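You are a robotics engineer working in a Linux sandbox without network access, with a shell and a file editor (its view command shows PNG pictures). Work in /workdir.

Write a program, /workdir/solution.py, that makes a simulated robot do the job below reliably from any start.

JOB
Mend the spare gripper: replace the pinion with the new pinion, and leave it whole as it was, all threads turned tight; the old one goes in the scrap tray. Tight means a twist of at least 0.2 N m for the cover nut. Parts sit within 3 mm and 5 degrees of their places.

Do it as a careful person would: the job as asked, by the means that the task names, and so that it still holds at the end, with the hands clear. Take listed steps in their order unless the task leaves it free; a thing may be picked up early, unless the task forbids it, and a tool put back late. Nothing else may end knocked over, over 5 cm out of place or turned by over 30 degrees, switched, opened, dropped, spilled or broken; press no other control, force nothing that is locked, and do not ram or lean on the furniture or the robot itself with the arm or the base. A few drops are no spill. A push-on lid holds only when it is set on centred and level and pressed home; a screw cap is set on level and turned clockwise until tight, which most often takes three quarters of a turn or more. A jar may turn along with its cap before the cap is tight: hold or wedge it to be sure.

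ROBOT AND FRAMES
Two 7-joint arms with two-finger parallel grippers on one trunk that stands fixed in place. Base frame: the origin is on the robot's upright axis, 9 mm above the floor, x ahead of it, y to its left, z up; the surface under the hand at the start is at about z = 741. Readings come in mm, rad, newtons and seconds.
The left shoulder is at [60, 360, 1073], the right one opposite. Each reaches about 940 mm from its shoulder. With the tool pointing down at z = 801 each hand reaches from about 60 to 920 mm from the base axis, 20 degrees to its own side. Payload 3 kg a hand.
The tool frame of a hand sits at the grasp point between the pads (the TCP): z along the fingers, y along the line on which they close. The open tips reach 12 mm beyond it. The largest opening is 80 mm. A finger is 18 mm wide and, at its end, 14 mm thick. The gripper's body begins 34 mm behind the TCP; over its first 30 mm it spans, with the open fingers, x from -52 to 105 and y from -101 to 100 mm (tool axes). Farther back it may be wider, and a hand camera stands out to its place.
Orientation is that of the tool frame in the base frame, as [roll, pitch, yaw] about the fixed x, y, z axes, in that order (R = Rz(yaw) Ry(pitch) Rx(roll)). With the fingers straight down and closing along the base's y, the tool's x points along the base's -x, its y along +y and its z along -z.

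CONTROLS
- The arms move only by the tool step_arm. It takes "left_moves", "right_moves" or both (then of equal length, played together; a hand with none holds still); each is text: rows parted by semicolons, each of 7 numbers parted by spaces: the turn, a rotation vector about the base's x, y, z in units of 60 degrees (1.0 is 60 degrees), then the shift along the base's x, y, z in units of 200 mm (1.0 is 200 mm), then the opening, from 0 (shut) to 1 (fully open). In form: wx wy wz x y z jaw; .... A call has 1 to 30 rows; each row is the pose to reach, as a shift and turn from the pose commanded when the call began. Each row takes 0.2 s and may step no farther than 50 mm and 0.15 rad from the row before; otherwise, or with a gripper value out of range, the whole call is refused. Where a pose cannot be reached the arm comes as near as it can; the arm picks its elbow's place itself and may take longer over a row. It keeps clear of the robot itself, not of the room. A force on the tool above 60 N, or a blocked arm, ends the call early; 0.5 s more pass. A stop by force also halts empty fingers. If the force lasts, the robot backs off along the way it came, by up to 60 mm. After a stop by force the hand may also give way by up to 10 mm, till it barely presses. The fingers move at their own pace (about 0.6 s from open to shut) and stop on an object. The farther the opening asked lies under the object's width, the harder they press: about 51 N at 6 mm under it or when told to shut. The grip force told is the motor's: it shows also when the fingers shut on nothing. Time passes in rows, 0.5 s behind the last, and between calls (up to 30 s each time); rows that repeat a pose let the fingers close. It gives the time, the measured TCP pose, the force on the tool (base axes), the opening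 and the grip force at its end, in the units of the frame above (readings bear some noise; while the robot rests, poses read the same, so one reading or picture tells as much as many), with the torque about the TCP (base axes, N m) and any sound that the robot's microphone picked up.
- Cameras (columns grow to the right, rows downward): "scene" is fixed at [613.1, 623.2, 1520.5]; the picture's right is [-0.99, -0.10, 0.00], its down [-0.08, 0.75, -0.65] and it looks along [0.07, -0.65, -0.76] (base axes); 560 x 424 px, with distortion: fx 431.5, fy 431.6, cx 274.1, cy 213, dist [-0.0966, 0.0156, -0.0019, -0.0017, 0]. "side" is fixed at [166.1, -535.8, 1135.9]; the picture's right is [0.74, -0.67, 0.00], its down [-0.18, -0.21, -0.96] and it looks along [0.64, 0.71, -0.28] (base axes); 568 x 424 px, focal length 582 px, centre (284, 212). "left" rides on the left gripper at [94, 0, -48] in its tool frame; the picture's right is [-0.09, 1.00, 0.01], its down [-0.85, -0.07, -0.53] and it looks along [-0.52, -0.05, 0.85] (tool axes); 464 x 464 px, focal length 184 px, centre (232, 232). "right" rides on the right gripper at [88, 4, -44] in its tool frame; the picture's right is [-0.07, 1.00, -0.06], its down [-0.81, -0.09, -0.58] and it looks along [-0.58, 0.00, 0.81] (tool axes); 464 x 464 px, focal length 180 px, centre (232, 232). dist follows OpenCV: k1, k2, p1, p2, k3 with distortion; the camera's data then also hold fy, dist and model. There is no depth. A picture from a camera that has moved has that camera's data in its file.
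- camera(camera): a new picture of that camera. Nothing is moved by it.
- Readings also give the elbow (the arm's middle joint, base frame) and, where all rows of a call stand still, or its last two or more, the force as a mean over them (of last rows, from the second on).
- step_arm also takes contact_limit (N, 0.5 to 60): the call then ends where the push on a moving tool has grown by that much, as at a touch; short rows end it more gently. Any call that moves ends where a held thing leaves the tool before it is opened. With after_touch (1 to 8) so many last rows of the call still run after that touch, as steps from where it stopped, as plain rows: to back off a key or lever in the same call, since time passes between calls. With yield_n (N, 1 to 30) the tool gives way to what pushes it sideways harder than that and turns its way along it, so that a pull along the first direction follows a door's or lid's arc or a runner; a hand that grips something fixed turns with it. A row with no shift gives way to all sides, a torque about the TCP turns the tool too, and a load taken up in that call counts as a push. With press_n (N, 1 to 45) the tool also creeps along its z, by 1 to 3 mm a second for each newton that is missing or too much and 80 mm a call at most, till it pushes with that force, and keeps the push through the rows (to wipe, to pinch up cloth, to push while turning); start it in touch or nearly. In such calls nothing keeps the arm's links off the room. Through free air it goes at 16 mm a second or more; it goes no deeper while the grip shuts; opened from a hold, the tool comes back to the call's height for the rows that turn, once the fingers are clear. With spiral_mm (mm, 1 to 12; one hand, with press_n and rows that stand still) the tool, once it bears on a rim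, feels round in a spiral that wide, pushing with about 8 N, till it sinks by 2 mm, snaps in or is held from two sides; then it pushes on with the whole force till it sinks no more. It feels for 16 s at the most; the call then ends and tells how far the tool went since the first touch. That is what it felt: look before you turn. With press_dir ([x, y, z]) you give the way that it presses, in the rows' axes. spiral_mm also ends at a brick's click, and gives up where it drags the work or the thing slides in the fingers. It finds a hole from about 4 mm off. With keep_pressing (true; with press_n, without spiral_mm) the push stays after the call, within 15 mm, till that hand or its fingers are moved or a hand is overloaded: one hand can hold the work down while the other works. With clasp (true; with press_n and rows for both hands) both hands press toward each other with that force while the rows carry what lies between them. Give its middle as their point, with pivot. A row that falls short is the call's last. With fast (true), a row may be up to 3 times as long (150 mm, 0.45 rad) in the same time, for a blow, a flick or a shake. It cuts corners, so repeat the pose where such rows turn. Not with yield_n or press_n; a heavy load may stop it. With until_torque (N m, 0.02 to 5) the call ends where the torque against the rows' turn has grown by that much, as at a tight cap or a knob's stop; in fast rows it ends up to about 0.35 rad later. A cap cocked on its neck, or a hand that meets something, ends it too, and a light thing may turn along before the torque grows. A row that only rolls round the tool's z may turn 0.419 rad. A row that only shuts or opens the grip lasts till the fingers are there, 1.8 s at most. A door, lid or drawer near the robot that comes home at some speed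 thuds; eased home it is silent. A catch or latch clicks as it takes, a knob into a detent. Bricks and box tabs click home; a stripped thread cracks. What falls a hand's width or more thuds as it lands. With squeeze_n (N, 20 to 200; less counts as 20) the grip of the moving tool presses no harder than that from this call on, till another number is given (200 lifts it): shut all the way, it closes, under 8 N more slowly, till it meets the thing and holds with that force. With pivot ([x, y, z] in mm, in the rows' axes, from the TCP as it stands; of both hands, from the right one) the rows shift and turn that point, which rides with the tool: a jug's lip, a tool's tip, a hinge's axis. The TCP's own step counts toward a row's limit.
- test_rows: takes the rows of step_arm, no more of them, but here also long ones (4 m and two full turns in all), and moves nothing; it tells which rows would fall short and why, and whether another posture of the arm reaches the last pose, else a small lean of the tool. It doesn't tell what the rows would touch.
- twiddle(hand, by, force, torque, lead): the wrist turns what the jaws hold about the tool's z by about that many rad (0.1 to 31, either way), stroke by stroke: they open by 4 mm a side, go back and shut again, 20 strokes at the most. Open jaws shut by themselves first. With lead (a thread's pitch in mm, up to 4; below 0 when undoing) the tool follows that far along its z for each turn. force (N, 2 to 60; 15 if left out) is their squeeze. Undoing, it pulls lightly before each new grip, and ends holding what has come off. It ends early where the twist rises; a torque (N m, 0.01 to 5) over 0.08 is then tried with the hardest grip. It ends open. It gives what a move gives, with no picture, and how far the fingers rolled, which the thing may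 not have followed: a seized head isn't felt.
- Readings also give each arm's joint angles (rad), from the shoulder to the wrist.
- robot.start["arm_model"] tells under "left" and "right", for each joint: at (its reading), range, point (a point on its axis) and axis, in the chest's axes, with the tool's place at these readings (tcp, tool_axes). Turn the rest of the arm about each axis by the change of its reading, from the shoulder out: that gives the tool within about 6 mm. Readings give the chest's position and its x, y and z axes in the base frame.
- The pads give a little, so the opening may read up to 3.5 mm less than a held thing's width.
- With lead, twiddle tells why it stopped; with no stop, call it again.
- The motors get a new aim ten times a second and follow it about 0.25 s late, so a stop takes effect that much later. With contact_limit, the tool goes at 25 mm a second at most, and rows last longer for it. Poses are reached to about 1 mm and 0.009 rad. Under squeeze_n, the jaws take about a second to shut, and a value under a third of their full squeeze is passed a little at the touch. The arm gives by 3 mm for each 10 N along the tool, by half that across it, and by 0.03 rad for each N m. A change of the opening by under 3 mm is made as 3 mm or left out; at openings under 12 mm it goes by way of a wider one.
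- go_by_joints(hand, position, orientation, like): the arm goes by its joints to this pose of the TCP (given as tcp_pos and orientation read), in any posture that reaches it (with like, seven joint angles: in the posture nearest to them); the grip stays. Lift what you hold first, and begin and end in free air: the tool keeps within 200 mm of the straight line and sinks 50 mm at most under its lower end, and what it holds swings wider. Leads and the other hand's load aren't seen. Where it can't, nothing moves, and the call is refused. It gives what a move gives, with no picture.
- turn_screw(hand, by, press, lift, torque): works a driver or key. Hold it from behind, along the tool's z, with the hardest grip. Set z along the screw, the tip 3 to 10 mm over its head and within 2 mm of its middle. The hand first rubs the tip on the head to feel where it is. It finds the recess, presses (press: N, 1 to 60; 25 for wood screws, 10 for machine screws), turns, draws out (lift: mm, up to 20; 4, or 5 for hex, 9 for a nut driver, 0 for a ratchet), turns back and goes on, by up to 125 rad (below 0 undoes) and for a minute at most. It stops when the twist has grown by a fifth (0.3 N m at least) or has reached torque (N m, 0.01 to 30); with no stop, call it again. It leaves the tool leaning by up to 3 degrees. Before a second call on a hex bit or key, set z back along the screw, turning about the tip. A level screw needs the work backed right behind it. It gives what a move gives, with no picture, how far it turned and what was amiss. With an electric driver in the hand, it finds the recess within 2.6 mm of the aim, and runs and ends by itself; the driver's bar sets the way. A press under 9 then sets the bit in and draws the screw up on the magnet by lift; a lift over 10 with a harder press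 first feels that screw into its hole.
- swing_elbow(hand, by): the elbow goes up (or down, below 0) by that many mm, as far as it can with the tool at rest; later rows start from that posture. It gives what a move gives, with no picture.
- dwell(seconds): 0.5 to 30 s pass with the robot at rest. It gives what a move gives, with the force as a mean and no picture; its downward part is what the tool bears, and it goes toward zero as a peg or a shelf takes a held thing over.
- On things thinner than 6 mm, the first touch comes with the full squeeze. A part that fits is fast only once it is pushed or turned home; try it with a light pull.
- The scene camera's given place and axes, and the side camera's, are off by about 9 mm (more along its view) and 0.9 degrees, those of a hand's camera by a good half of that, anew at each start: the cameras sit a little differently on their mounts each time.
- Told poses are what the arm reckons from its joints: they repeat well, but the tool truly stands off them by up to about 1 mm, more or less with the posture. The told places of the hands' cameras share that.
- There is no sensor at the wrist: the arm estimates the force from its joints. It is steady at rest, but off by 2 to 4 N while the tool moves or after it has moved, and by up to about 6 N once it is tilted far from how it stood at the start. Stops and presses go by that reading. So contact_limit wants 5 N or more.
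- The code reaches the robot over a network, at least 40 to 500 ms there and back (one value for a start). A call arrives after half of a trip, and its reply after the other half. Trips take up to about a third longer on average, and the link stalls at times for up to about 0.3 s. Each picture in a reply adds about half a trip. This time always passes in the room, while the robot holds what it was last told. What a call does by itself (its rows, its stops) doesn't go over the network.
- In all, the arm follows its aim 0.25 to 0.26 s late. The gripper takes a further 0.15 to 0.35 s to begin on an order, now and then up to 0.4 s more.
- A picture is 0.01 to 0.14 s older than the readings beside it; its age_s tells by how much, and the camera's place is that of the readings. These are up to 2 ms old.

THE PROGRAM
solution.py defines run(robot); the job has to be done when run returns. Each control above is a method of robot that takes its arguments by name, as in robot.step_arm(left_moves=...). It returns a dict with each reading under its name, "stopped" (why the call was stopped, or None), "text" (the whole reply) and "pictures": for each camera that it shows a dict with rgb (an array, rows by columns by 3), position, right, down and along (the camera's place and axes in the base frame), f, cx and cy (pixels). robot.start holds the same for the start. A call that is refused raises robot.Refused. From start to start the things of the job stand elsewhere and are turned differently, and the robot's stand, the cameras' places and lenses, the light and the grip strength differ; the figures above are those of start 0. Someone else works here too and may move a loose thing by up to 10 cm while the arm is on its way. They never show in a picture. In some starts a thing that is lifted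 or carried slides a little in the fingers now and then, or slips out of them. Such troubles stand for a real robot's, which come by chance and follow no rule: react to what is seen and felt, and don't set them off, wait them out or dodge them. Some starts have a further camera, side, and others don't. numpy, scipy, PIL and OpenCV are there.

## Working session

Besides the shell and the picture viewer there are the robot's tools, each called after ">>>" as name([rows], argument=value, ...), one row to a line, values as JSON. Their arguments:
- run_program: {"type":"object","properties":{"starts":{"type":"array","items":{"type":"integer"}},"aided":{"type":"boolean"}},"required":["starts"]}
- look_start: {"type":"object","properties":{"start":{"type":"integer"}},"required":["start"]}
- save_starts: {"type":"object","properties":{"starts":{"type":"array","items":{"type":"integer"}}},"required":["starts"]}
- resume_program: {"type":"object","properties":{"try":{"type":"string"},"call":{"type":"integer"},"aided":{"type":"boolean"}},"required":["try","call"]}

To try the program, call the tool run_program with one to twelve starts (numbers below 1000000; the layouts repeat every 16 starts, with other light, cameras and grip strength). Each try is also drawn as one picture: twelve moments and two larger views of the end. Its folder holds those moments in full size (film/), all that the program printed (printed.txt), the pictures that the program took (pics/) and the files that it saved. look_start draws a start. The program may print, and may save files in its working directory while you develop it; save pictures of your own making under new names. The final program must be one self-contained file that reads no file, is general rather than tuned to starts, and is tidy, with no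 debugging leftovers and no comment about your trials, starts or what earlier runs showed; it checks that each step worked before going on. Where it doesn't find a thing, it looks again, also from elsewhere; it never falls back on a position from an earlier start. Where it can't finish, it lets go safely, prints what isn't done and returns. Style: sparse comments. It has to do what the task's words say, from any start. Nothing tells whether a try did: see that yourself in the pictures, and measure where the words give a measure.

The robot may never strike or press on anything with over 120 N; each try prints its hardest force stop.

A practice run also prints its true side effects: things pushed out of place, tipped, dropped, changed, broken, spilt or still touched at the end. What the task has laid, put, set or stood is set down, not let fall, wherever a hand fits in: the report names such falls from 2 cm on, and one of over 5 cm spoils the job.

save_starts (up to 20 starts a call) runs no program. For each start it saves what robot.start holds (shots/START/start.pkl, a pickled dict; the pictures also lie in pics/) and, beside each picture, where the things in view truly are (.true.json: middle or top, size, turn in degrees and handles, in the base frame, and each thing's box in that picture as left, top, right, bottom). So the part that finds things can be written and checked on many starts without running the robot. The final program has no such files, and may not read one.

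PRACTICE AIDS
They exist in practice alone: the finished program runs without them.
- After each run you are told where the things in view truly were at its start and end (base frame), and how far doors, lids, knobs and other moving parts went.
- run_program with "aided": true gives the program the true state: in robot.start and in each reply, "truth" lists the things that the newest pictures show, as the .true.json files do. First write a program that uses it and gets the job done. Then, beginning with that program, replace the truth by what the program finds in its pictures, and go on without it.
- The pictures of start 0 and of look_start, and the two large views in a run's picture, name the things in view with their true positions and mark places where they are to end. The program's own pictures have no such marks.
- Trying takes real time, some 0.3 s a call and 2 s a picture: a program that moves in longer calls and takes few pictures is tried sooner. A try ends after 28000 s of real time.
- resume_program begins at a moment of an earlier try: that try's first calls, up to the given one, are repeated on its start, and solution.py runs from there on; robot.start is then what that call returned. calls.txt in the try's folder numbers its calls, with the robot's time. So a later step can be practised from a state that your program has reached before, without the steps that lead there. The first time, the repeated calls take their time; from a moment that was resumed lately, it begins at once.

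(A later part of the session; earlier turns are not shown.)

View /workdir/dev/a.png

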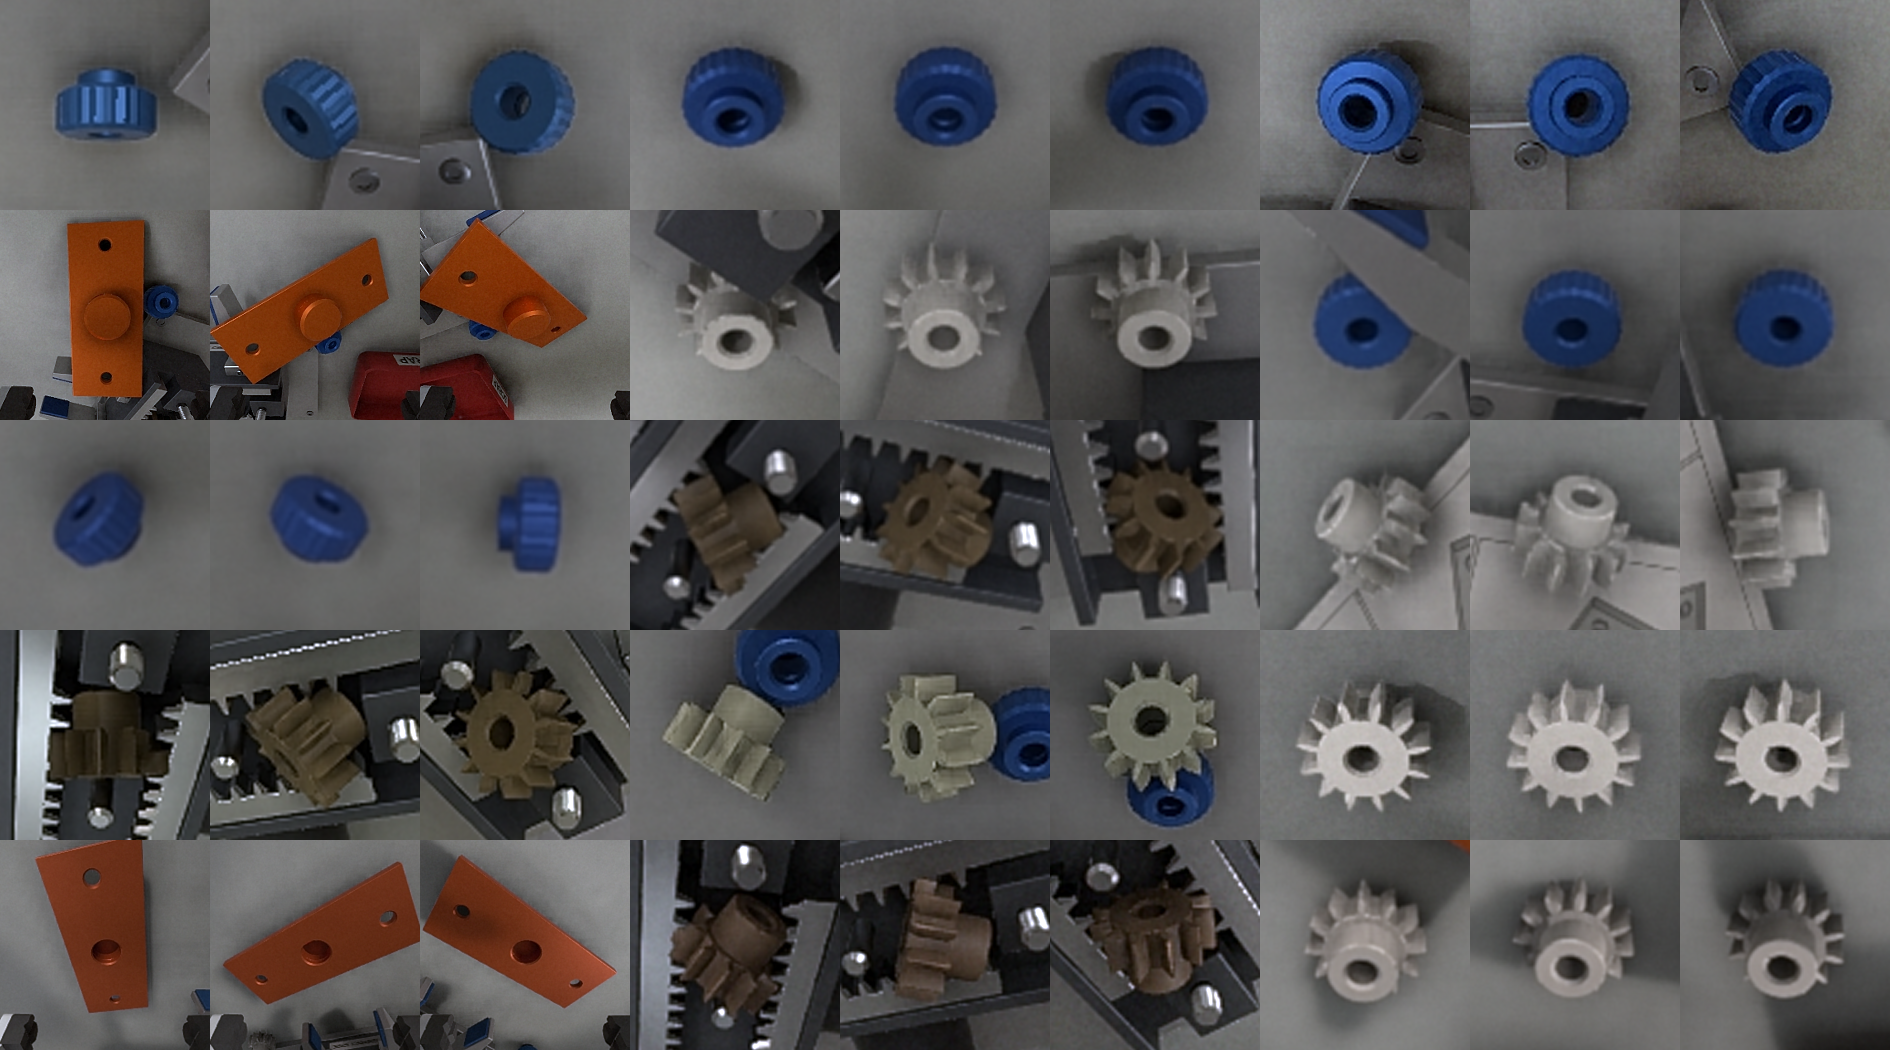

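```bash
cd /workdir/dev && wc -l src/*.py && cat src/a_geom.py src/b_vision.py src/c_parts.py
```

```text
  122 src/a_geom.py
  173 src/b_vision.py
  228 src/c_parts.py
  124 src/d_arm.py
  305 src/e_bench.py
  151 src/f_job.py
 1103 total
"""Replace the pinion of the spare gripper and close it up again. Lengths are in mm."""
import itertools
import math

import cv2
import numpy as np
from scipy import ndimage
from scipy.optimize import minimize
from scipy.spatial.transform import Rotation

UP = np.array([0.0, 0.0, 1.0])
FLIP = np.diag([-1.0, 1.0, -1.0])


class Failed(Exception):
    """A step cannot be finished."""


class Dropped(Exception):
    """The held part has left the fingers."""


# ---------------------------------------------------------------- geometry

def vec(*values):
    return np.array(values, float)


def norm(v):
    return float(np.linalg.norm(v))


def unit(v):
    return np.asarray(v, float) / max(norm(v), 1e-9)


def flat(v):
    return vec(v[0], v[1], 0)


def at_height(p, z):
    return vec(p[0], p[1], z)


def heading(v):
    return math.atan2(v[1], v[0])


def toward(angle):
    return vec(math.cos(angle), math.sin(angle), 0)


def wrap(angle, period=2 * math.pi):
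    return (angle + period / 2) % period - period / 2


def turn(rotvec):
    return cv2.Rodrigues(np.array(rotvec, float))[0]


def turn_of(R):
    return Rotation.from_matrix(R).as_rotvec()


def about_z(angle):
    return turn(angle * UP)


def between(a, b):
    """The shortest turn that takes direction a to direction b."""
    axis = np.cross(a, b)
    return turn(unit(axis) * math.atan2(norm(axis), a @ b))


def downward(yaw):
    """Fingers down; at yaw 0 the jaws close along y and the camera is on the robot's side."""
    return about_z(yaw) @ FLIP


class Pose:
    def __init__(self, p=(0, 0, 0), R=None):
        self.p = np.array(p, float)
        self.R = np.eye(3) if R is None else R

    def __call__(self, points):
        return np.asarray(points, float) @ self.R.T + self.p

    def __mul__(self, other):
        return Pose(self(other.p), self.R @ other.R)

    def inverse(self):
        return Pose(-self.p @ self.R, self.R.T)

    def local(self, points):
        return (np.asarray(points, float) - self.p) @ self.R

    def shifted(self, shift):
        return Pose(self.p + shift, self.R)

    def angle_to(self, other):
        return math.acos(np.clip(((self.R * other.R).sum() - 1) / 2, -1, 1))

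    @property
    def yaw(self):
        return math.atan2(-self.R[0, 1], self.R[1, 1])

    @property
    def tilt(self):
        return math.acos(np.clip(self.R[2, 2], -1, 1))


def ring(radius, z, count=48, y=0.0):
    a = np.arange(count) * 2 * math.pi / count
    return np.c_[radius * np.cos(a), y + radius * np.sin(a), np.full(count, float(z))]


def lathe(*profile):
    return np.vstack([ring(r, z) for r, z in profile])


def corners(low, high):
    return np.array(list(itertools.product(*zip(low, high))), float)


# ---------------------------------------------------------------- pictures

def ramp(x, low, high):
    return np.clip((x - low) / (high - low), 0, 1).astype(np.float32)


def sample(image, uv):
    uv = np.asarray(uv, np.float32)
    shape = uv.shape[:-1]
    if uv.ndim != 3:
        uv = uv.reshape(-1, shape[-1] if shape else 1, 2)
    out = cv2.remap(image, uv[..., 0], uv[..., 1], cv2.INTER_LINEAR, borderMode=cv2.BORDER_REPLICATE)
    return out.reshape(shape + image.shape[2:])


def hand_boxes(width):
    """The fingers and the palm as boxes in the tool frame."""
    boxes = [(vec(-33, -102, -110), vec(33, 102, -34))]
    for low, high in (((-9, 0, -10), (9, 14, 12)), ((-10, 5, -22), (10, 21, -10)), ((-11, 3, -34), (11, 27, -22))):
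        low, high = vec(*low) + (0, width / 2, 0), vec(*high) + (0, width / 2, 0)
        boxes += [(low, high), (vec(low[0], -high[1], low[2]), vec(high[0], -low[1], high[2]))]
    return boxes


def blocked(eye, points, boxes, margin=0.0):
    """Tells for each point whether a box lies between it and the eye."""
    rays = points - eye
    rays = np.where(np.abs(rays) < 1e-6, 1e-6, rays)
    hit = np.zeros(points.shape[:-1], bool)
    for low, high in boxes:
        a, b = (low - margin - eye) / rays, (high + margin - eye) / rays
        hit |= np.maximum(np.minimum(a, b).max(-1), 0) < np.minimum(np.maximum(a, b).min(-1), 1)
    return hit


class View:
    """A hand camera's picture, white-balanced, with the poses at which it was taken."""

    def __init__(self, picture, tool, width, mount=None):
        rgb = picture["rgb"].astype(np.float32)
        coarse = cv2.blur(rgb, (5, 5))[::4, ::4].reshape(-1, 3) + 1
        rgb /= np.median(coarse / coarse.mean(1, keepdims=True), axis=0) * np.median(coarse.mean(1))
        self.rgb = rgb
        self.grey = rgb.mean(2)
        r, g, b = cv2.split(cv2.GaussianBlur(rgb, (0, 0), 0.7))
        self.hue = np.arctan2(1.732 * (g - b), 2 * r - g - b)
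        self.warmth = (r - np.minimum(g, b)) / (r + np.minimum(g, b) + 0.15)
        self.colour = {"blue": ramp((b - r) / (b + r + 0.15), 0.10, 0.22), "warm": ramp(self.warmth, 0.24, 0.40)}
        axes = np.array([picture[k] for k in ("right", "down", "along")], float).T
        self.told = Pose(picture["position"], Rotation.from_matrix(axes).as_matrix())
        self.f = float(picture["f"])
        self.centre = vec(picture["cx"], picture["cy"]) - 0.5
        self.tool, self.width = tool, width
        self.remount(mount)

    def remount(self, mount):
        self.camera = self.told * (mount or Pose())

    def project(self, points):
        q = self.camera.local(points)
        return self.centre + self.f * q[..., :2] / np.maximum(q[..., 2:], 1.0)

    def on_plane(self, uv, z):
        uv = (np.asarray(uv, float) - self.centre) / self.f
        rays = np.concatenate([uv, np.ones_like(uv[..., :1])], -1) @ self.camera.R.T
        return self.camera.p + rays * (z - self.camera.p[2]) / np.minimum(rays[..., 2:], -1e-3)

    def sees(self, points, margin=3.0):
        uv = self.project(points)
        inside = ((uv > 3) & (uv < vec(*self.grey.shape[::-1]) - 4)).all(-1)
        eye, points = self.tool.local(self.camera.p), self.tool.local(points)
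        return inside & ~blocked(eye, points, hand_boxes(self.width), margin)


class Shape:
    """A part as convex solids of one colour; its origin is the middle of its foot."""

    def __init__(self, colour, solids):
        self.colour, self.solids = colour, solids
        self.points = np.vstack(solids)


def outline(view, points):
    hull = cv2.convexHull(view.project(points).astype(np.float32), returnPoints=False)[:, 0]
    return hull, view.project(points[hull])


def depth_inside(polygon, uv):
    edge = np.roll(polygon, -1, 0) - polygon
    normal = np.c_[edge[:, 1], -edge[:, 0]] / (np.linalg.norm(edge, axis=1, keepdims=True) + 1e-9)
    return ((polygon * normal).sum(1) - uv @ normal.T).min(1)


def contour(view, parts, index, scale, margin):
    """Visible points (in the part's frame) of a part's silhouette and their outward normals in the picture."""
    shape, pose = parts[index]
    hulls = [[outline(view, p(solid * scale)) for solid in s.solids] for s, p in parts]
    points, normals = [], []
    for k, (solid, (order, polygon)) in enumerate(zip(shape.solids, hulls[index])):
        edge = np.roll(polygon, -1, 0) - polygon
        length = np.linalg.norm(edge, axis=1) + 1e-9
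        ends = np.cumsum(length)
        along = np.linspace(0, ends[-1], int(np.clip(ends[-1] / 2, 16, 140)), endpoint=False)
        i = np.searchsorted(ends, along)
        rest = ((ends[i] - along) / length[i])[:, None]
        point = rest * solid[order[i]] + (1 - rest) * solid[np.roll(order, -1)[i]]
        world = pose(point * scale)
        uv, keep = view.project(world), view.sees(world, margin)
        for j, others in enumerate(hulls):
            for m, (_, other) in enumerate(others):
                if (j, m) != (index, k):
                    middle = parts[j][1](parts[j][0].solids[m].mean(0) * scale)
                    in_front = middle[2] > pose.p[2] and (j == index or middle[2] > world[:, 2].min() - 5)
                    if j == index or in_front:
                        keep &= depth_inside(other, uv) < -1.5
        points.append(point[keep])
        normals.append((np.c_[edge[i, 1], -edge[i, 0]] / length[i, None])[keep])
    return np.vstack(points), np.vstack(normals)


def find_edges(view, colour, uv, normals, span):
    """How far along each normal the colour ends, and whether it does."""
    steps = np.arange(-span - 2, span + 2.01, 0.5)
    share = sample(view.colour[colour], uv[:, None] + normals[:, None] * steps[:, None])
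    drop = (share[:, :-8] + share[:, 2:-6] - share[:, 6:-2] - share[:, 8:]) / 2
    best = (drop - 0.2 * np.abs(steps[4:-4]) / span).argmax(1)
    offset = steps[4:-4][best]
    fine = np.linspace(-2, 2, 9)
    for _ in range(2):
        rgb = sample(view.rgb, uv[:, None] + normals[:, None] * (offset[:, None] + fine)[..., None])
        slope = np.maximum((np.diff(rgb, axis=1) * (rgb[:, -1:] - rgb[:, :1])).sum(2), 0) ** 2 + 1e-12
        offset = offset + slope @ (fine[1:] - 0.25) / slope.sum(1)
    return offset, drop[np.arange(len(uv)), best] > 0.55


def fit_outlines(views, model, start, spread, spans=(12, 8, 5, 3, 2, 2), margin=3.0):
    """Fits model(x) -> (parts, scale, mount) to colour edges; gives x and the share of edges that agree."""
    start, spread = np.array(start, float), np.array(spread, float)
    x, agree = start.copy(), 0.0

    def place(values):
        parts, scale, mount = model(values)
        if mount is not None:
            for view in views:
                view.remount(mount)
        return parts, scale

    def misfit(values):
        parts, scale = place(values)
        return np.concatenate([(view.project(parts[i][1](points * scale)) * normals).sum(1) - goal
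                               for view, i, points, normals, goal in matches])

    for span in spans:
        parts, scale = place(x)
        matches, total = [], 0
        for view, i in itertools.product(views, range(len(parts))):
            points, normals = contour(view, parts, i, scale, margin)
            if len(points):
                uv = view.project(parts[i][1](points * scale))
                offset, ok = find_edges(view, parts[i][0].colour, uv, normals, span)
                matches.append((view, i, points[ok], normals[ok], ((uv * normals).sum(1) + offset)[ok]))
                total += len(points)
        if sum(len(m[2]) for m in matches) < 12:
            return x, 0.0
        for _ in range(3):
            error = misfit(x)
            slopes = np.array([(misfit(x + d * 1e-3) - error) * 1e3 for d in np.diag(spread)])
            weighted = slopes / (1 + (error / (0.25 * span)) ** 2) / span ** 2
            x -= spread * np.linalg.solve(weighted @ slopes.T + np.eye(len(x)), weighted @ error + (x - start) / spread)
        agree = float((np.abs(misfit(x)) < 1.0).sum()) / total
    return x, agree


# ---------------------------------------------------------------- the parts, at scale 1

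DECK = 60.0          # the cover's seat above the table
PLATE = 5.3          # the cover's thickness
STUD = 52.0          # the studs' distance from the shaft
STUD_TOP = 12.7      # heights are from the cover's seat
NUT_SEAT = 5.8
PINION_SEAT = -13.5
SHAFT_TOP = 5.5
NUTS_ABOUT = 826.0    # a first guess at the nuts' height in the base frame
NUT_TRAVEL = 5.8
PITCH = 1.6           # roughly; the arm's give takes up the rest
TOOTH = math.pi / 6
TEETH_TOP, HUB_TOP, HUB, BORE, TIP = 11.5, 23.0, 9.5, 4.1, 17.4

COVER = Shape("warm", [corners((-28, -68, 0), (28, 68, PLATE)), lathe((16, PLATE), (16, 20), (14, 22))])
NUT = Shape("blue", [lathe((13.1, 4.8), (14.05, 5.8), (14.05, 15.1), (12.8, 16.4)), lathe((7.5, 0), (7.5, 4.8))])
PINION = Shape("warm", [lathe((TIP, 0), (TIP, TEETH_TOP)), lathe((HUB, TEETH_TOP), (HUB, HUB_TOP))])
FIXTURE = [(vec(*low), vec(*high)) for low, high in (
    ((-34, -69, -60), (34, 69, 0)), ((-35, -105, -60), (110, 105, -54)), ((34, -27, -60), (90, 27, 0)),
    ((-109, -48, -40), (-34, -27, -11)), ((-109, 27, -40), (-34, 48, -11)), ((-47, -51, -45), (-34, 51, -8)))]


def assembly(x):
    """The closed gripper from its place, yaw, scale, the nuts' lifts and the camera's mount."""
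    frame, scale = Pose(x[:3], about_z(x[3])), x[4]
    nuts = [(NUT, frame * Pose((0, side * STUD * scale, NUT_SEAT * scale + lift)))
            for side, lift in zip((-1, 1), x[5:7])]
    return [(COVER, frame)] + nuts, scale, Pose(x[7:10], turn(x[10:13]))


def blobs(view, mask, z):
    """Patches of a mask as (place on the plane z, diameter in mm, pixels)."""
    count, labels, stats, centres = cv2.connectedComponentsWithStats(mask.astype(np.uint8))
    found = []
    for i in range(1, count):
        if stats[i, cv2.CC_STAT_AREA] >= 10:
            place = view.on_plane(centres[i], z)
            q = view.camera.local(place)
            area = stats[i, cv2.CC_STAT_AREA] * (q[2] / view.f) ** 2 * abs(q[2]) / norm(q)
            found.append((place, 2 * math.sqrt(area / math.pi), np.argwhere(labels == i)[:, ::-1]))
    return found


def spot_gripper(view, z):
    """Pairs of blue nuts with an orange cover between them, as (size in the picture, middle, yaw)."""
    nuts = [place for place, size, _ in blobs(view, view.colour["blue"] > 0.5, z) if 17 < size < 42]
    found = []
    for a, b in itertools.combinations(nuts, 2):
        if 80 < norm(a - b) < 130:
            across = np.cross(unit(b - a), UP)
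            patch = np.array([[a + (b - a) * t + across * w - 8 * UP for t in np.linspace(0.3, 0.7, 7)]
                              for w in (-12, 0, 12)])
            if sample(view.colour["warm"], view.project(patch)).mean() > 0.85:
                size = norm(view.project(a) - view.project(b))
                found.append((size, (a + b) / 2, wrap(heading(across), math.pi)))
    return found


def plan_view(view, image, middle, half, step):
    """The image as seen from above on the plane of middle, and the places of its cells."""
    ticks = np.arange(-half, half + step / 2, step)
    places = middle + np.stack(np.meshgrid(ticks, ticks, [0.0], indexing="ij"), -1)[:, :, 0]
    return sample(image, view.project(places)), places


def roughness(grey):
    """High at corners and small details, low on bare ground and along plain edges."""
    level = np.log(cv2.GaussianBlur(grey, (0, 0), 0.8) + 0.1)
    a, b = np.gradient(level)
    aa, ab, bb = (cv2.GaussianBlur(m, (0, 0), 2.0) for m in (a * a, a * b, b * b))
    return np.sqrt(np.maximum((aa + bb) / 2 - np.sqrt(((aa - bb) / 2) ** 2 + ab ** 2), 0))


def spot_small_things(views, middle, half, visible):
    """Places on the plane of middle where all views show a small thing on bare ground, the clearest first."""
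    step = 2.0
    radius = np.hypot(*np.mgrid[-22:23, -22:23]) * step
    kernels = [(radius < 14).astype(np.float32), ((radius > 30) & (radius < 44)).astype(np.float32)]
    scores = []
    for view in views:
        grey, places = plan_view(view, view.grey, middle, half, step)
        seen = visible(view, places).astype(np.float32)
        rough = roughness(grey) * seen
        cover = [cv2.filter2D(seen, -1, k / k.sum()) for k in kernels]
        inner, outer = (cv2.filter2D(rough, -1, k / k.sum()) / np.maximum(c, 0.05) for k, c in zip(kernels, cover))
        scores.append(np.where((cover[0] > 0.5) & (cover[1] > 0.3), inner / (outer + 0.004), np.inf))
    scores = np.sort(scores, axis=0)
    score = np.where(np.isfinite(scores[1]), scores[0], 0)
    peaks = np.argwhere((score == ndimage.maximum_filter(score, 21)) & (score > 1.8))
    return sorted(((score[i, j], places[i, j]) for i, j in peaks), key=lambda peak: -peak[0])


def spot_tray(view, z, others):
    """The largest red patch of a tray's size as (pose, half sizes), or None."""
    mask = cv2.morphologyEx((view.colour["warm"] > 0.5).astype(np.uint8), cv2.MORPH_OPEN, np.ones((3, 3)))
    for points in others:
        cv2.fillConvexPoly(mask, np.int32(np.clip(outline(view, points)[1], -4000, 4000)), 0)
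    for _, size, pixels in sorted(blobs(view, mask, z), key=lambda blob: -len(blob[2])):
        (x, y), sides, angle = cv2.minAreaRect(view.on_plane(pixels, z)[:, :2].astype(np.float32))
        if size > 70 and 75 < min(sides) < 150 and 100 < max(sides) < 175:
            return Pose((x, y, z), about_z(math.radians(angle))), vec(*sides) / 2
    return None


class PinionPattern:
    """Pairs of points on a standing pinion, of which the first is the brighter."""

    def __init__(self):
        teeth = np.vstack([ring(r, TEETH_TOP, 12) for r in (12.5, 14, 15.5)])
        flanks = [teeth @ about_z(side * 0.4 * TOOTH) for side in (-1, 1)]
        self.bright = np.vstack([ring(BORE + 1.4, HUB_TOP - 0.5, 36), ring(HUB - 1.2, HUB_TOP - 0.3, 36), teeth, teeth])
        self.dark = np.vstack([ring(BORE - 1, HUB_TOP - 0.5, 36), ring(HUB + 0.9, HUB_TOP - 0.3, 36)] + flanks)
        self.group = np.repeat([0, 1, 2], [36, 36, 72])

    def contrasts(self, view, pose, scale, weights):
        uv = view.project(pose(np.array([self.bright, self.dark]) * scale))
        level = ndimage.map_coordinates(view.grey, [uv[..., 1], uv[..., 0]], order=1, mode="nearest")
        return weights @ np.clip(np.log((level[0] + 0.1) / (level[1] + 0.1)), -0.3, 0.8)

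    def weights(self, view, pose, scale):
        eye = pose.local(view.camera.p) / scale
        seen = view.sees(pose(self.bright * scale), 0.0)
        for z in np.linspace(TEETH_TOP + 2, HUB_TOP, 5):
            passing = self.bright + (eye - self.bright) * (z - TEETH_TOP) / max(eye[2] - TEETH_TOP, 1)
            seen &= (self.group < 2) | (np.hypot(passing[:, 0], passing[:, 1]) > HUB + 1.5)
        rows = np.array([seen & (self.group == g) for g in range(3)], float)
        return rows / np.maximum(rows.sum(1, keepdims=True), 12)


PATTERN = PinionPattern()


def fit_standing_pinion(views, guess, scale, reach):
    """Pose of a pinion standing near guess, and the contrasts of its bore, hub and teeth."""
    radius = np.hypot(*np.mgrid[-26:27, -26:27]) * 0.5 / scale
    zones = [radius < 3, (radius > 5.3) & (radius < 8.6), (radius > 10.3) & (radius < 12)]
    kernel = sum(w * zone / zone.sum() for w, zone in zip((-0.6, 1, -0.4), zones))
    score = 0
    for view in views:
        grey, places = plan_view(view, view.grey, guess + UP * (HUB_TOP - 0.5) * scale, reach + 13, 0.5)
        score = score + cv2.filter2D(np.log(grey + 0.1), -1, kernel)[26:-26, 26:-26]
    foot = at_height(places[26:-26, 26:-26][np.unravel_index(score.argmax(), score.shape)], guess[2])
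    weights = [PATTERN.weights(view, Pose(foot), scale) for view in views]

    def pose_of(x):
        return Pose(foot + (x[0], x[1], 0), about_z(x[2] / 14))

    def contrasts(x):
        return np.mean([PATTERN.contrasts(v, pose_of(x), scale, w) for v, w in zip(views, weights)], axis=0)

    x = max((vec(0, 0, 14 * TOOTH * k) for k in np.arange(-0.5, 0.5, 0.1)), key=lambda x: contrasts(x)[2])
    x = climb(lambda x: contrasts(x) @ (0.5, 1, 1), x)
    return pose_of(x), contrasts(x)


def climb(score, start, size=0.5):
    simplex = np.vstack([start, start + size * np.eye(len(start))])
    options = {"initial_simplex": simplex, "xatol": 0.02, "fatol": 1e-4, "maxfev": 150 * len(start)}
    return minimize(lambda x: -score(x), start, method="Nelder-Mead", options=options).x


class Part:
    """A loose part; `waist` is the diameter that is gripped, `tips` the fingertips' height above its foot."""
    shape, waist, tips, symmetry = None, 0.0, 0.0, math.pi / 12

    def __init__(self, name, scale, pose):
        self.name, self.scale, self.pose = name, scale, pose
        self.points = self.shape.points * scale
        self.radius = np.hypot(*self.points.T[:2]).max()
        self.height = self.points[:, 2].max()
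        self.opening = self.waist * scale + 8

    def grasp(self, foot, yaw, lean=0.0):
        R = about_z(yaw) @ turn((0, -lean, 0)) @ FLIP
        return Pose(foot + UP * (self.tips * self.scale + 5.5 + 9 * math.sin(abs(lean))) - 7 * R[:, 2], R)

    def fit(self, views, place, spread, spans):
        def model(x):
            return [(self.shape, place(x))], self.scale, None

        x, agree = fit_outlines(views, model, np.zeros(len(spread)), spread, spans)
        return place(x), agree

    def fit_standing(self, views, guess):
        """The part's pose if the views show it upright close to the guess."""
        pose, agree = self.fit(views, lambda x: Pose(guess.p + x[:3], about_z(guess.yaw + x[3])), (20, 20, 2, 0.3),
                               (16, 10, 5, 3, 2, 2))
        return pose if agree > 0.6 else None

    def fit_held(self, view, grip):
        """The part's pose in the tool frame, if it is close to the grip given."""
        def place(x):
            return view.tool * Pose(x[:3] + (0, 0, 7), turn((0, x[3], x[4]))) * grip.shifted((0, 0, -7))

        pose, agree = self.fit([view], place, (6, 1, 6, 0.2, 0.2), (14, 10, 5, 3, 2, 2))
        return view.tool.inverse() * pose if agree > 0.55 else None


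class Nut(Part):
    shape, waist, tips = NUT, 28.1, 4.5


class Cover(Part):
    shape, waist, tips, symmetry = COVER, 32.0, PLATE + 2.5, 2 * math.pi


class Pinion(Part):
    shape, waist, tips, symmetry = PINION, 2 * HUB, -PINION_SEAT, TOOTH

    def fit_standing(self, views, guess):
        pose, (bore, hub, teeth) = fit_standing_pinion(views, guess.p, self.scale, 14.0 * len(views))
        return pose if bore > 0.3 and teeth > 0.1 else None

    def fit_held(self, view, grip):
        def place(x):
            return view.tool * Pose(x[:3] + (0, 0, 7), turn((0, x[3] / 14, 0))) * grip.shifted((0, 0, -7)) \
                * Pose(R=about_z(x[4] / 14))

        def contrasts(x):
            return PATTERN.contrasts(view, place(x), self.scale, weights)

        weights = PATTERN.weights(view, view.tool * grip, self.scale)
        x = climb(lambda x: contrasts(x) @ (0.5, 1, 1) - 0.004 * x @ x, np.zeros(5))
        bore, hub, teeth = contrasts(x)
        return view.tool.inverse() * place(x) if bore > 0.3 and teeth > 0.1 else None
```

```bash
cd /workdir/dev && cat src/d_arm.py src/e_bench.py
```

```text
# ---------------------------------------------------------------- the arms

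class Rig:
    """The robot and its latest readings."""

    def __init__(self, robot):
        self.robot, self.state = robot, robot.start

    def call(self, control, **arguments):
        reply = getattr(self.robot, control)(**arguments)
        if "left_tcp_pos" in reply:
            self.state = reply
        return reply


class Arm:
    def __init__(self, rig, name):
        self.rig, self.name = rig, name
        self.side = 1 if name == "left" else -1
        self.shoulder = vec(*rig.state["chest position"]) + (60, 360 * self.side, 0)
        self.home = Pose(self.shoulder + (290, -70, -30), downward(0))
        self.aim, self.jaw = self.pose, 80.0
        self.mount = self.frame = None
        self.part = self.grip = None

    def reading(self, key):
        return np.array(self.rig.state[f"{self.name}_{key}"], float)

    @property
    def pose(self):
        return Pose(self.reading("tcp_pos"), Rotation.from_euler("xyz", self.reading("orientation")).as_matrix())

    @property
    def width(self):
        return float(self.reading("width"))

    def outward(self, point):
        return heading(point - self.shoulder)

    def slack(self, pose):
        """How much farther the arm could stretch at this pose."""
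        wrist = pose.p - 207 * pose.R[:, 2] - self.shoulder
        axial = wrist @ pose.R[:, 2]
        return 719 - math.hypot(norm(wrist - axial * pose.R[:, 2]) - 88, axial)

    def roll(self, pose):
        """The wrist's turn away from the middle of its range."""
        return wrap(pose.yaw - self.outward(pose.p) + 0.92 * self.side)

    def reaches(self, pose, spare=8.0):
        return self.slack(pose) > spare and abs(self.roll(pose)) < 2.6

    def within_reach(self, pose, spare=12.0):
        inward = -toward(self.outward(pose.p))
        for pull in range(0, 400, 3):
            if self.slack(pose.shifted(pull * inward)) >= spare:
                return pose.shifted(pull * inward)
        raise Failed(f"the place is out of the {self.name} arm's reach")

    def route(self, start, goal, step=40.0, swing=0.14):
        """Poses along the straight way, turning the way round that the wrist allows."""
        spin = self.roll(goal) - self.roll(start) + wrap(self.outward(goal.p) - self.outward(start.p))
        lean = turn_of(about_z(-spin) @ goal.R @ start.R.T)
        count = math.ceil(max(norm(goal.p - start.p) / step, (abs(spin) + norm(lean)) / swing, 1))
        return [Pose(start.p + (goal.p - start.p) * t, about_z(spin * t) @ turn(lean * t) @ start.R)
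                for t in np.arange(1, count + 1) / count]

    def play(self, poses, **options):
        """Runs through the poses; gives the reason of an early stop, if there was one."""
        for first in range(0, len(poses), 30):
            start, chunk = self.aim, poses[first:first + 30]
            rows = [np.r_[turn_of(pose.R @ start.R.T) * 3 / math.pi, (pose.p - start.p) / 200, self.jaw / 80]
                    for pose in chunk]
            text = "; ".join(" ".join(f"{value:.5f}" for value in row) for row in rows)
            reply = self.rig.call("step_arm", **{f"{self.name}_moves": text}, **options)
            stopped, pose, self.aim = reply["stopped"], self.pose, chunk[-1]
            if stopped and "row's line" in reply["text"]:
                way = unit(self.aim.p - start.p)
                self.aim = self.aim.shifted(way * ((pose.p - self.aim.p) @ way))
            elif stopped or "press_n" in options:
                self.aim = pose
            elif norm(pose.p - self.aim.p) > 4 or pose.angle_to(self.aim) > 0.07:
                stopped, self.aim = "it fell short", pose
            if self.part and self.width < 0.5 * self.part.waist:
                raise Dropped(self)
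            if stopped:
                return stopped
        return None

    def move(self, *goals, jaw=None, step=40.0):
        if jaw is not None:
            self.jaw = min(jaw, 80.0)
        poses = [self.aim]
        for start, goal in zip((self.aim,) + goals, goals):
            for pose in self.route(start, goal, step / 4, 0.035):
                if len(poses) > 1 and norm(pose.p - poses[-2].p) < step and pose.angle_to(poses[-2]) < 0.14:
                    poses.pop()
                poses.append(pose)
        trouble = self.play([self.within_reach(pose, 4) for pose in poses[1:]])
        if trouble:
            raise Failed(f"the {self.name} arm did not get there: {trouble}")
        # Rows count from the commanded pose, which the readings only tell roughly.
        pose, aim = self.pose, self.aim
        self.aim = Pose(aim.p + 0.15 * (pose.p - aim.p), turn(0.15 * turn_of(pose.R @ aim.R.T)) @ aim.R)

    def set_jaw(self, opening, **options):
        self.jaw = min(opening, 80.0)
        for _ in range(3):
            self.play([self.aim] * 2, **options)
            if self.reading("finger_force") > 12 if opening == 0 else abs(self.width - self.jaw) < 3.2:
                break

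    def shut(self, squeeze=200):
        self.set_jaw(0, squeeze_n=squeeze)

    def touch(self, goal, force=6.0, step=1.5):
        """Creeps toward the goal; tells whether something was met on the way."""
        return self.play(self.route(self.aim, goal, step), contact_limit=force) is not None

    def look(self):
        picture = self.rig.call("camera", camera=self.name)["pictures"][self.name]
        return View(picture, self.pose, self.width, self.mount)


# ---------------------------------------------------------------- moving about the bench

def box_cloud(low, high, step=7.0):
    """Points on the top and the sides of a box."""
    grid = np.stack(np.meshgrid(*(np.linspace(a, b, 2 + int((b - a) / step)) for a, b in zip(low, high))), -1)
    outer = np.ones(grid.shape[:3], bool)
    outer[1:-1, 1:-1, :-1] = False
    return grid[outer]


def clearance(tool, boxes, cloud):
    points = tool.local(cloud)
    gaps = (np.maximum(np.maximum(low - points, points - high), 0) for low, high in boxes)
    return math.sqrt(min((gap ** 2).sum(1).min() for gap in gaps))


def raised(tool, boxes, cloud):
    """The pose lifted till the boxes are clear of the cloud."""
    lift = next((lift for lift in range(0, 200, 4) if clearance(tool.shifted(lift * UP), boxes, cloud) >= 10), 200)
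    return tool.shifted(lift * UP)


def depth_below(tool, boxes):
    return -min((corners(*box) @ tool.R[2]).min() for box in boxes)


def body_boxes(opening):
    return hand_boxes(opening) + [(vec(-52, -50, -200), vec(110, 50, -34))]


class Bench:
    """Knows where things are, and picks, carries and sets down parts."""

    def __init__(self, robot):
        self.rig = Rig(robot)
        self.arms = [Arm(self.rig, "left"), Arm(self.rig, "right")]
        self.parts, self.overviews = [], []
        self.frame = self.scale = self.table = self.tray = None

    # ------------------------------------------------------------ surveying

    def spot_work(self):
        start = self.rig.state
        views = [View(start["pictures"][arm.name], arm.pose, arm.width) for arm in self.arms]
        for arm in self.arms:
            arm.move(arm.home)
        for arm, shift in itertools.product(self.arms, ((150, 250), (250, 350), (250, 50))):
            found = [place for view in views for place in spot_gripper(view, NUTS_ABOUT)]
            if found:
                _, middle, yaw = max(found, key=lambda place: place[0])
                return Pose(middle - 20 * UP, about_z(yaw))
            arm.move(arm.home.shifted((shift[0], -arm.side * shift[1], 0)))
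            views = [arm.look()]
            arm.move(arm.home)
        raise Failed("the spare gripper is not to be seen")

    def calibrate(self, arm, frame):
        """Measures the closed gripper from all sides, and with it the mount of the hand's camera."""
        def look(yaw, pitch, roll, x, z):
            R = Rotation.from_euler("xyz", (roll, pitch, yaw + arm.outward(frame.p) / 2)).as_matrix() @ FLIP
            arm.move(arm.within_reach(Pose(frame.p + 11 * UP - R @ (x, 0, z), R)))
            return arm.look()

        views = [look(0, 0, 0, 40, 150)]
        found = spot_gripper(views[0], frame.p[2] + 20)
        if found:
            _, middle, yaw = min(found, key=lambda place: norm(place[1] - frame.p))
            frame = Pose(middle - 20 * UP, about_z(yaw))
        views += [look(0.5, 0, -0.35, 30, 110), look(-0.5, 0, 0.35, 30, 110)]
        spread = (20, 20, 20, 0.2, 0.1, 2, 2, 8, 8, 10, 0.015, 0.015, 0.015)
        x, _ = fit_outlines(views, assembly, np.r_[frame.p, frame.yaw, 1, np.zeros(8)], spread, (16, 12, 8, 5, 3), 5)
        frame = Pose(x[:3], about_z(x[3]))
        views += [look(*stand) for stand in ((-1.4, 0, 0, 30, 75), (0, 0, 0, 70, 55), (0, 0, 0, 0, 50),
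                                             (0, -0.35, 0, 30, 80), (1.4, 0, 0, 30, 75))]
        x, agree = fit_outlines(views, assembly, np.r_[x[:5], np.zeros(8)], spread, (16, 12, 8, 5, 3, 2, 2), 5)
        arm.move(arm.aim.shifted(60 * UP), arm.home)
        if agree > 0.65:
            arm.frame, arm.mount = Pose(x[:3], about_z(x[3])), assembly(x)[2]
        return x

    def survey(self):
        frame, fits = self.spot_work(), []
        for arm in self.arms * 3:
            if arm.mount is None:
                x = self.calibrate(arm, frame)
                if arm.mount is not None:
                    frame = arm.frame
                    fits.append(x)
        if len(fits) < 2:
            raise Failed("the spare gripper could not be measured")
        x = np.mean(fits, axis=0)
        self.frame, self.scale = Pose(x[:3], about_z(x[3])), x[4]
        self.table = x[2] - DECK * self.scale
        self.fixture = self.frame(np.vstack([box_cloud(at_height(low, -DECK), high) for low, high in FIXTURE]
                                            + [ring(4, STUD_TOP, 6, y) for y in (-STUD, STUD)]) * self.scale)
        return [pose for _, pose in assembly(x)[0]]

    def overview(self, arm):
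        """Pictures of the arm's half of the bench from three places."""
        views = []
        for back, out in ((110, 60), (90, 250), (270, 220)):
            place = at_height(self.frame.p + (-back, arm.side * out, 0), self.table + 220)
            self.travel(arm, arm.within_reach(Pose(place, downward(0))), jaw=80)
            views.append(arm.look())
        self.overviews = self.overviews[-3:] + views
        return views

    def visible(self, view, places):
        boxes = FIXTURE + [(vec(-30, -70, 0), vec(30, 70, 25)), (vec(-35, -105, -60), vec(110, 105, -46))]
        eye, points = self.frame.local(view.camera.p) / self.scale, self.frame.local(places) / self.scale
        return view.sees(places, 5) & ~blocked(eye, points, boxes, 5)

    def look_at(self, arm, place, distance, yaw=0.0):
        R = downward(arm.outward(place) / 2 + yaw)
        pose = arm.within_reach(Pose(place - R @ (10, 0, distance), R))
        self.travel(arm, raised(pose, body_boxes(80), self.obstacles()), jaw=80)
        return arm.look()

    def nearest_arm(self, *places):
        return min(self.arms, key=lambda arm: max(norm(flat(place - arm.shoulder)) for place in places))

    def sightings(self, part, views):
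        """Places where the overview pictures may show the part."""
        if isinstance(part, Pinion):
            middle = at_height(np.mean([view.tool.p for view in views], axis=0) + (60, 0, 0), self.table + 14)
            return [Pose(place) for _, place in spot_small_things(views, middle, 350, self.visible)[:5]]
        found = []
        for view in views:
            for place, size, pixels in blobs(view, view.colour[part.shape.colour] > 0.5, self.table + 9):
                if 1.1 < size / part.radius < 3 and self.visible(view, place):
                    spread = np.cov(view.on_plane(pixels, place[2])[:, :2].T)
                    yaw = part.pose.yaw + wrap(heading(np.linalg.eigh(spread)[1][:, 0]) - part.pose.yaw, math.pi)
                    if all(norm(place - pose.p) > 20 for pose in found):
                        found.append(Pose(place, about_z(yaw)))
        return sorted(found, key=lambda pose: norm(pose.p - part.pose.p))[:5]

    def find(self, part):
        """Searches the bench for a part that is not where it was last seen."""
        first = self.nearest_arm(part.pose.p) if part.pose else self.arms[1]
        for arm in sorted(self.arms, key=lambda arm: arm is not first) * 2:
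            for guess in self.sightings(part, self.overview(arm)):
                taken = any(other is not part and other.pose and norm(flat(other.pose.p - guess.p)) < 20
                            for other in self.parts)
                if taken or norm(flat(guess.p - arm.shoulder)) > 900:
                    continue
                guess = Pose(at_height(guess.p, self.table), guess.R)
                pose = part.fit_standing([self.look_at(arm, guess.p, distance) for distance in (170, 120)], guess)
                if pose:
                    part.pose = pose
                    return
        raise Failed(f"the {part.name} is not to be found")

    def find_tray(self):
        others = [part.pose(part.points * 1.2) for part in self.parts if isinstance(part, Cover)]
        for arm in self.arms * 2:
            for view in self.overview(arm):
                seen = spot_tray(view, self.table + 20, others)
                if seen and (seen := spot_tray(self.look_at(arm, seen[0].p, 170), self.table + 20, others)):
                    self.tray = seen
                    return
        raise Failed("the scrap tray is not to be found")

    # ------------------------------------------------------------ planning

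    def obstacles(self, but=None):
        clouds = [self.fixture] + [part.pose(box_cloud(part.points.min(0), part.points.max(0)))
                                   if isinstance(part, Cover) and part.pose.p[2] < self.table + 20
                                   else part.pose(part.points) for part in self.parts if part.pose and part is not but]
        if self.tray:
            pose, half = self.tray
            cloud = box_cloud(vec(*-half, -20), vec(*half, 10))
            clouds.append(pose(cloud[(np.abs(cloud[:, :2]) > half - 1).any(1)]))
        return np.vstack(clouds)

    def awkwardness(self, arm, tool, part, cloud):
        if not arm.reaches(tool):
            return math.inf
        room = clearance(tool, body_boxes(part.opening), cloud)
        return abs(wrap(tool.yaw - self.frame.yaw)) + 40 / (0.5 + min(room, 16))

    def lean_for(self, arm, part, places, swing=0.3):
        """The least lean with which the arm holds the part at all the places."""
        for lean in np.arange(0, 0.41, 0.04):
            if all(arm.reaches(part.grasp(place, arm.outward(place) + swing, lean), 12) for place in places):
                return lean
        return math.inf

    def free_spot(self, part, near, arms):
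        """A bare place on the table with room for the hand, as close to `near` as may be."""
        bumps, step = [], 5.0
        for view in self.overviews:
            grey, places = plan_view(view, cv2.blur(view.grey, (3, 3)), at_height(self.frame.p, self.table), 400, step)
            bumps.append(np.where(self.visible(view, places), np.hypot(*np.gradient(np.log(grey + 0.1))), 1.0))
        bare = ndimage.distance_transform_edt(np.min(bumps, axis=0) < 0.05) * step
        cloud = self.obstacles(part)
        spots = places[::3, ::3][bare[::3, ::3] > part.radius + 12]
        for spot in sorted(spots, key=lambda spot: norm(flat(spot - near))):
            tool = part.grasp(spot, self.frame.yaw)
            if (self.frame.local(spot)[0] < 0 and all(arm.reaches(tool, 25) for arm in arms)
                    and np.hypot(*(cloud - spot).T[:2]).min() > part.radius + 45
                    and clearance(tool, body_boxes(part.opening), cloud) > 15):
                return spot
        raise Failed(f"there is no free place for the {part.name}")

    # ------------------------------------------------------------ handling

    def retire(self, arm):
        if norm(arm.aim.p - arm.home.p) > 10:
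            arm.move(Pose(at_height(arm.aim.p, max(arm.aim.p[2], self.table + 160)), arm.aim.R), arm.home)

    def travel(self, arm, goal, jaw=None):
        """Goes to the goal over whatever stands between, no higher than that takes."""
        self.retire(self.arms[arm is self.arms[0]])
        cloud, boxes = self.obstacles(arm.part), body_boxes(max(arm.width, jaw or 0))
        if arm.part:
            held = arm.grip(arm.part.points)
            boxes.append((held.min(0), held.max(0)))
        way, heights = [arm.aim] + arm.route(arm.aim, goal, 12), []
        for pose in way:
            pose = Pose(at_height(pose.p, self.table + (12 if arm.part else 45) + depth_below(pose, boxes)), pose.R)
            heights.append(raised(pose, boxes, cloud).p[2])
        places = np.array([pose.p[:2] for pose in way])
        apart = np.linalg.norm(places[:, None] - places, axis=2)
        heights = (heights - 2.5 * np.maximum(apart - 12, 0)).max(1)
        if not arm.part:
            heights = np.maximum(heights, [pose.p[2] for pose in way])
        way = [Pose(at_height(pose.p, z), pose.R) for pose, z in zip(way, heights)]
        if jaw is not None and abs(jaw - arm.jaw) > 1 and heights[0] > arm.aim.p[2] + 1:
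            arm.move(way[0])
        arm.move(*way, goal, jaw=jaw, step=20 if arm.part else 35)

    def pick(self, part, destination=None, arm=None):
        """Grips a part that stands on the table; gives the arm that holds it."""
        for _ in range(6):
            places = [part.pose.p] + ([] if destination is None else [destination])
            hand = arm if arm and self.lean_for(arm, part, places) < 0.3 else self.nearest_arm(*places)
            if self.lean_for(hand, part, places) > 0.3:
                hand, places = self.nearest_arm(places[0]), places[:1]
            tool = self.best_grasp(hand, part, self.lean_for(hand, part, places))
            self.travel(hand, tool.shifted(32 * UP), jaw=part.opening)
            pose = part.fit_standing([hand.look()], part.pose)
            if pose is None:
                self.find(part)
                continue
            tool, part.pose = tool.shifted(pose.p - part.pose.p), pose
            if self.grip(hand, part, tool):
                return hand
        raise Failed(f"the {part.name} could not be gripped")

    def best_grasp(self, arm, part, lean):
        if math.isinf(lean):
            raise Failed(f"the {part.name} is out of reach")
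        cloud = self.obstacles(part)
        ahead = part.pose.yaw if isinstance(part, Cover) else self.frame.yaw
        tools = [part.grasp(part.pose.p, ahead + yaw, lean) for yaw in np.radians(range(-180, 180, 10))]
        return min(tools, key=lambda tool: self.awkwardness(arm, tool, part, cloud))

    def grip(self, arm, part, tool):
        arm.move(tool.shifted(16 * UP))
        if not arm.touch(tool, 9, 3) or arm.aim.p[2] < tool.p[2] + 3:
            arm.shut()
            if -3.5 < arm.width - part.waist * part.scale < 2:
                arm.part, arm.grip = part, arm.pose.inverse() * part.pose
                arm.grip.p[1] = 0
                arm.seen = part.fit_held(arm.look(), arm.grip)
                return True
            arm.set_jaw(part.opening)
        arm.move(tool.shifted(32 * UP))
        return False

    def release(self, arm):
        part, arm.part = arm.part, None
        pose = arm.pose * arm.grip
        part.pose = Pose(pose.p, about_z(pose.yaw))
        arm.set_jaw(part.opening)
        arm.move(arm.aim.shifted(32 * UP), step=15)

    def bring(self, arm, goal, above, symmetry=None):
        """Carries the held part over its goal; gives the tool's pose for the part to be at the goal."""
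        part, cloud = arm.part, self.obstacles(arm.part)
        goals = [goal * Pose(R=about_z(yaw)) for yaw in np.arange(0, 6.28, symmetry or part.symmetry)]
        goal = min(goals, key=lambda pose: self.awkwardness(arm, pose * arm.grip.inverse(), part, cloud))
        self.travel(arm, goal.shifted(above * UP) * arm.grip.inverse())
        part.fit_held(arm.look(), arm.grip)
        return goal * arm.grip.inverse()

    def set_down(self, arm, spot):
        tool = self.bring(arm, Pose(spot, self.frame.R), 14)
        self.lower(arm, tool)
        self.release(arm)

    def lower(self, arm, tool):
        """Lowers the held part till it bears on something; gives how far above the tool pose that is."""
        for _ in range(4):
            before = arm.pose.p[2]
            if not arm.touch(tool.shifted(-6 * UP)) or not tool.p[2] + 2.5 < arm.pose.p[2] < before - 1:
                break
        return arm.pose.p[2] - tool.p[2]

    def put_aside(self, arm, arms=None):
        part = arm.part
        self.set_down(arm, self.free_spot(part, arm.aim.p, arms or [arm]))
        part.pose.p[2] = self.table
```

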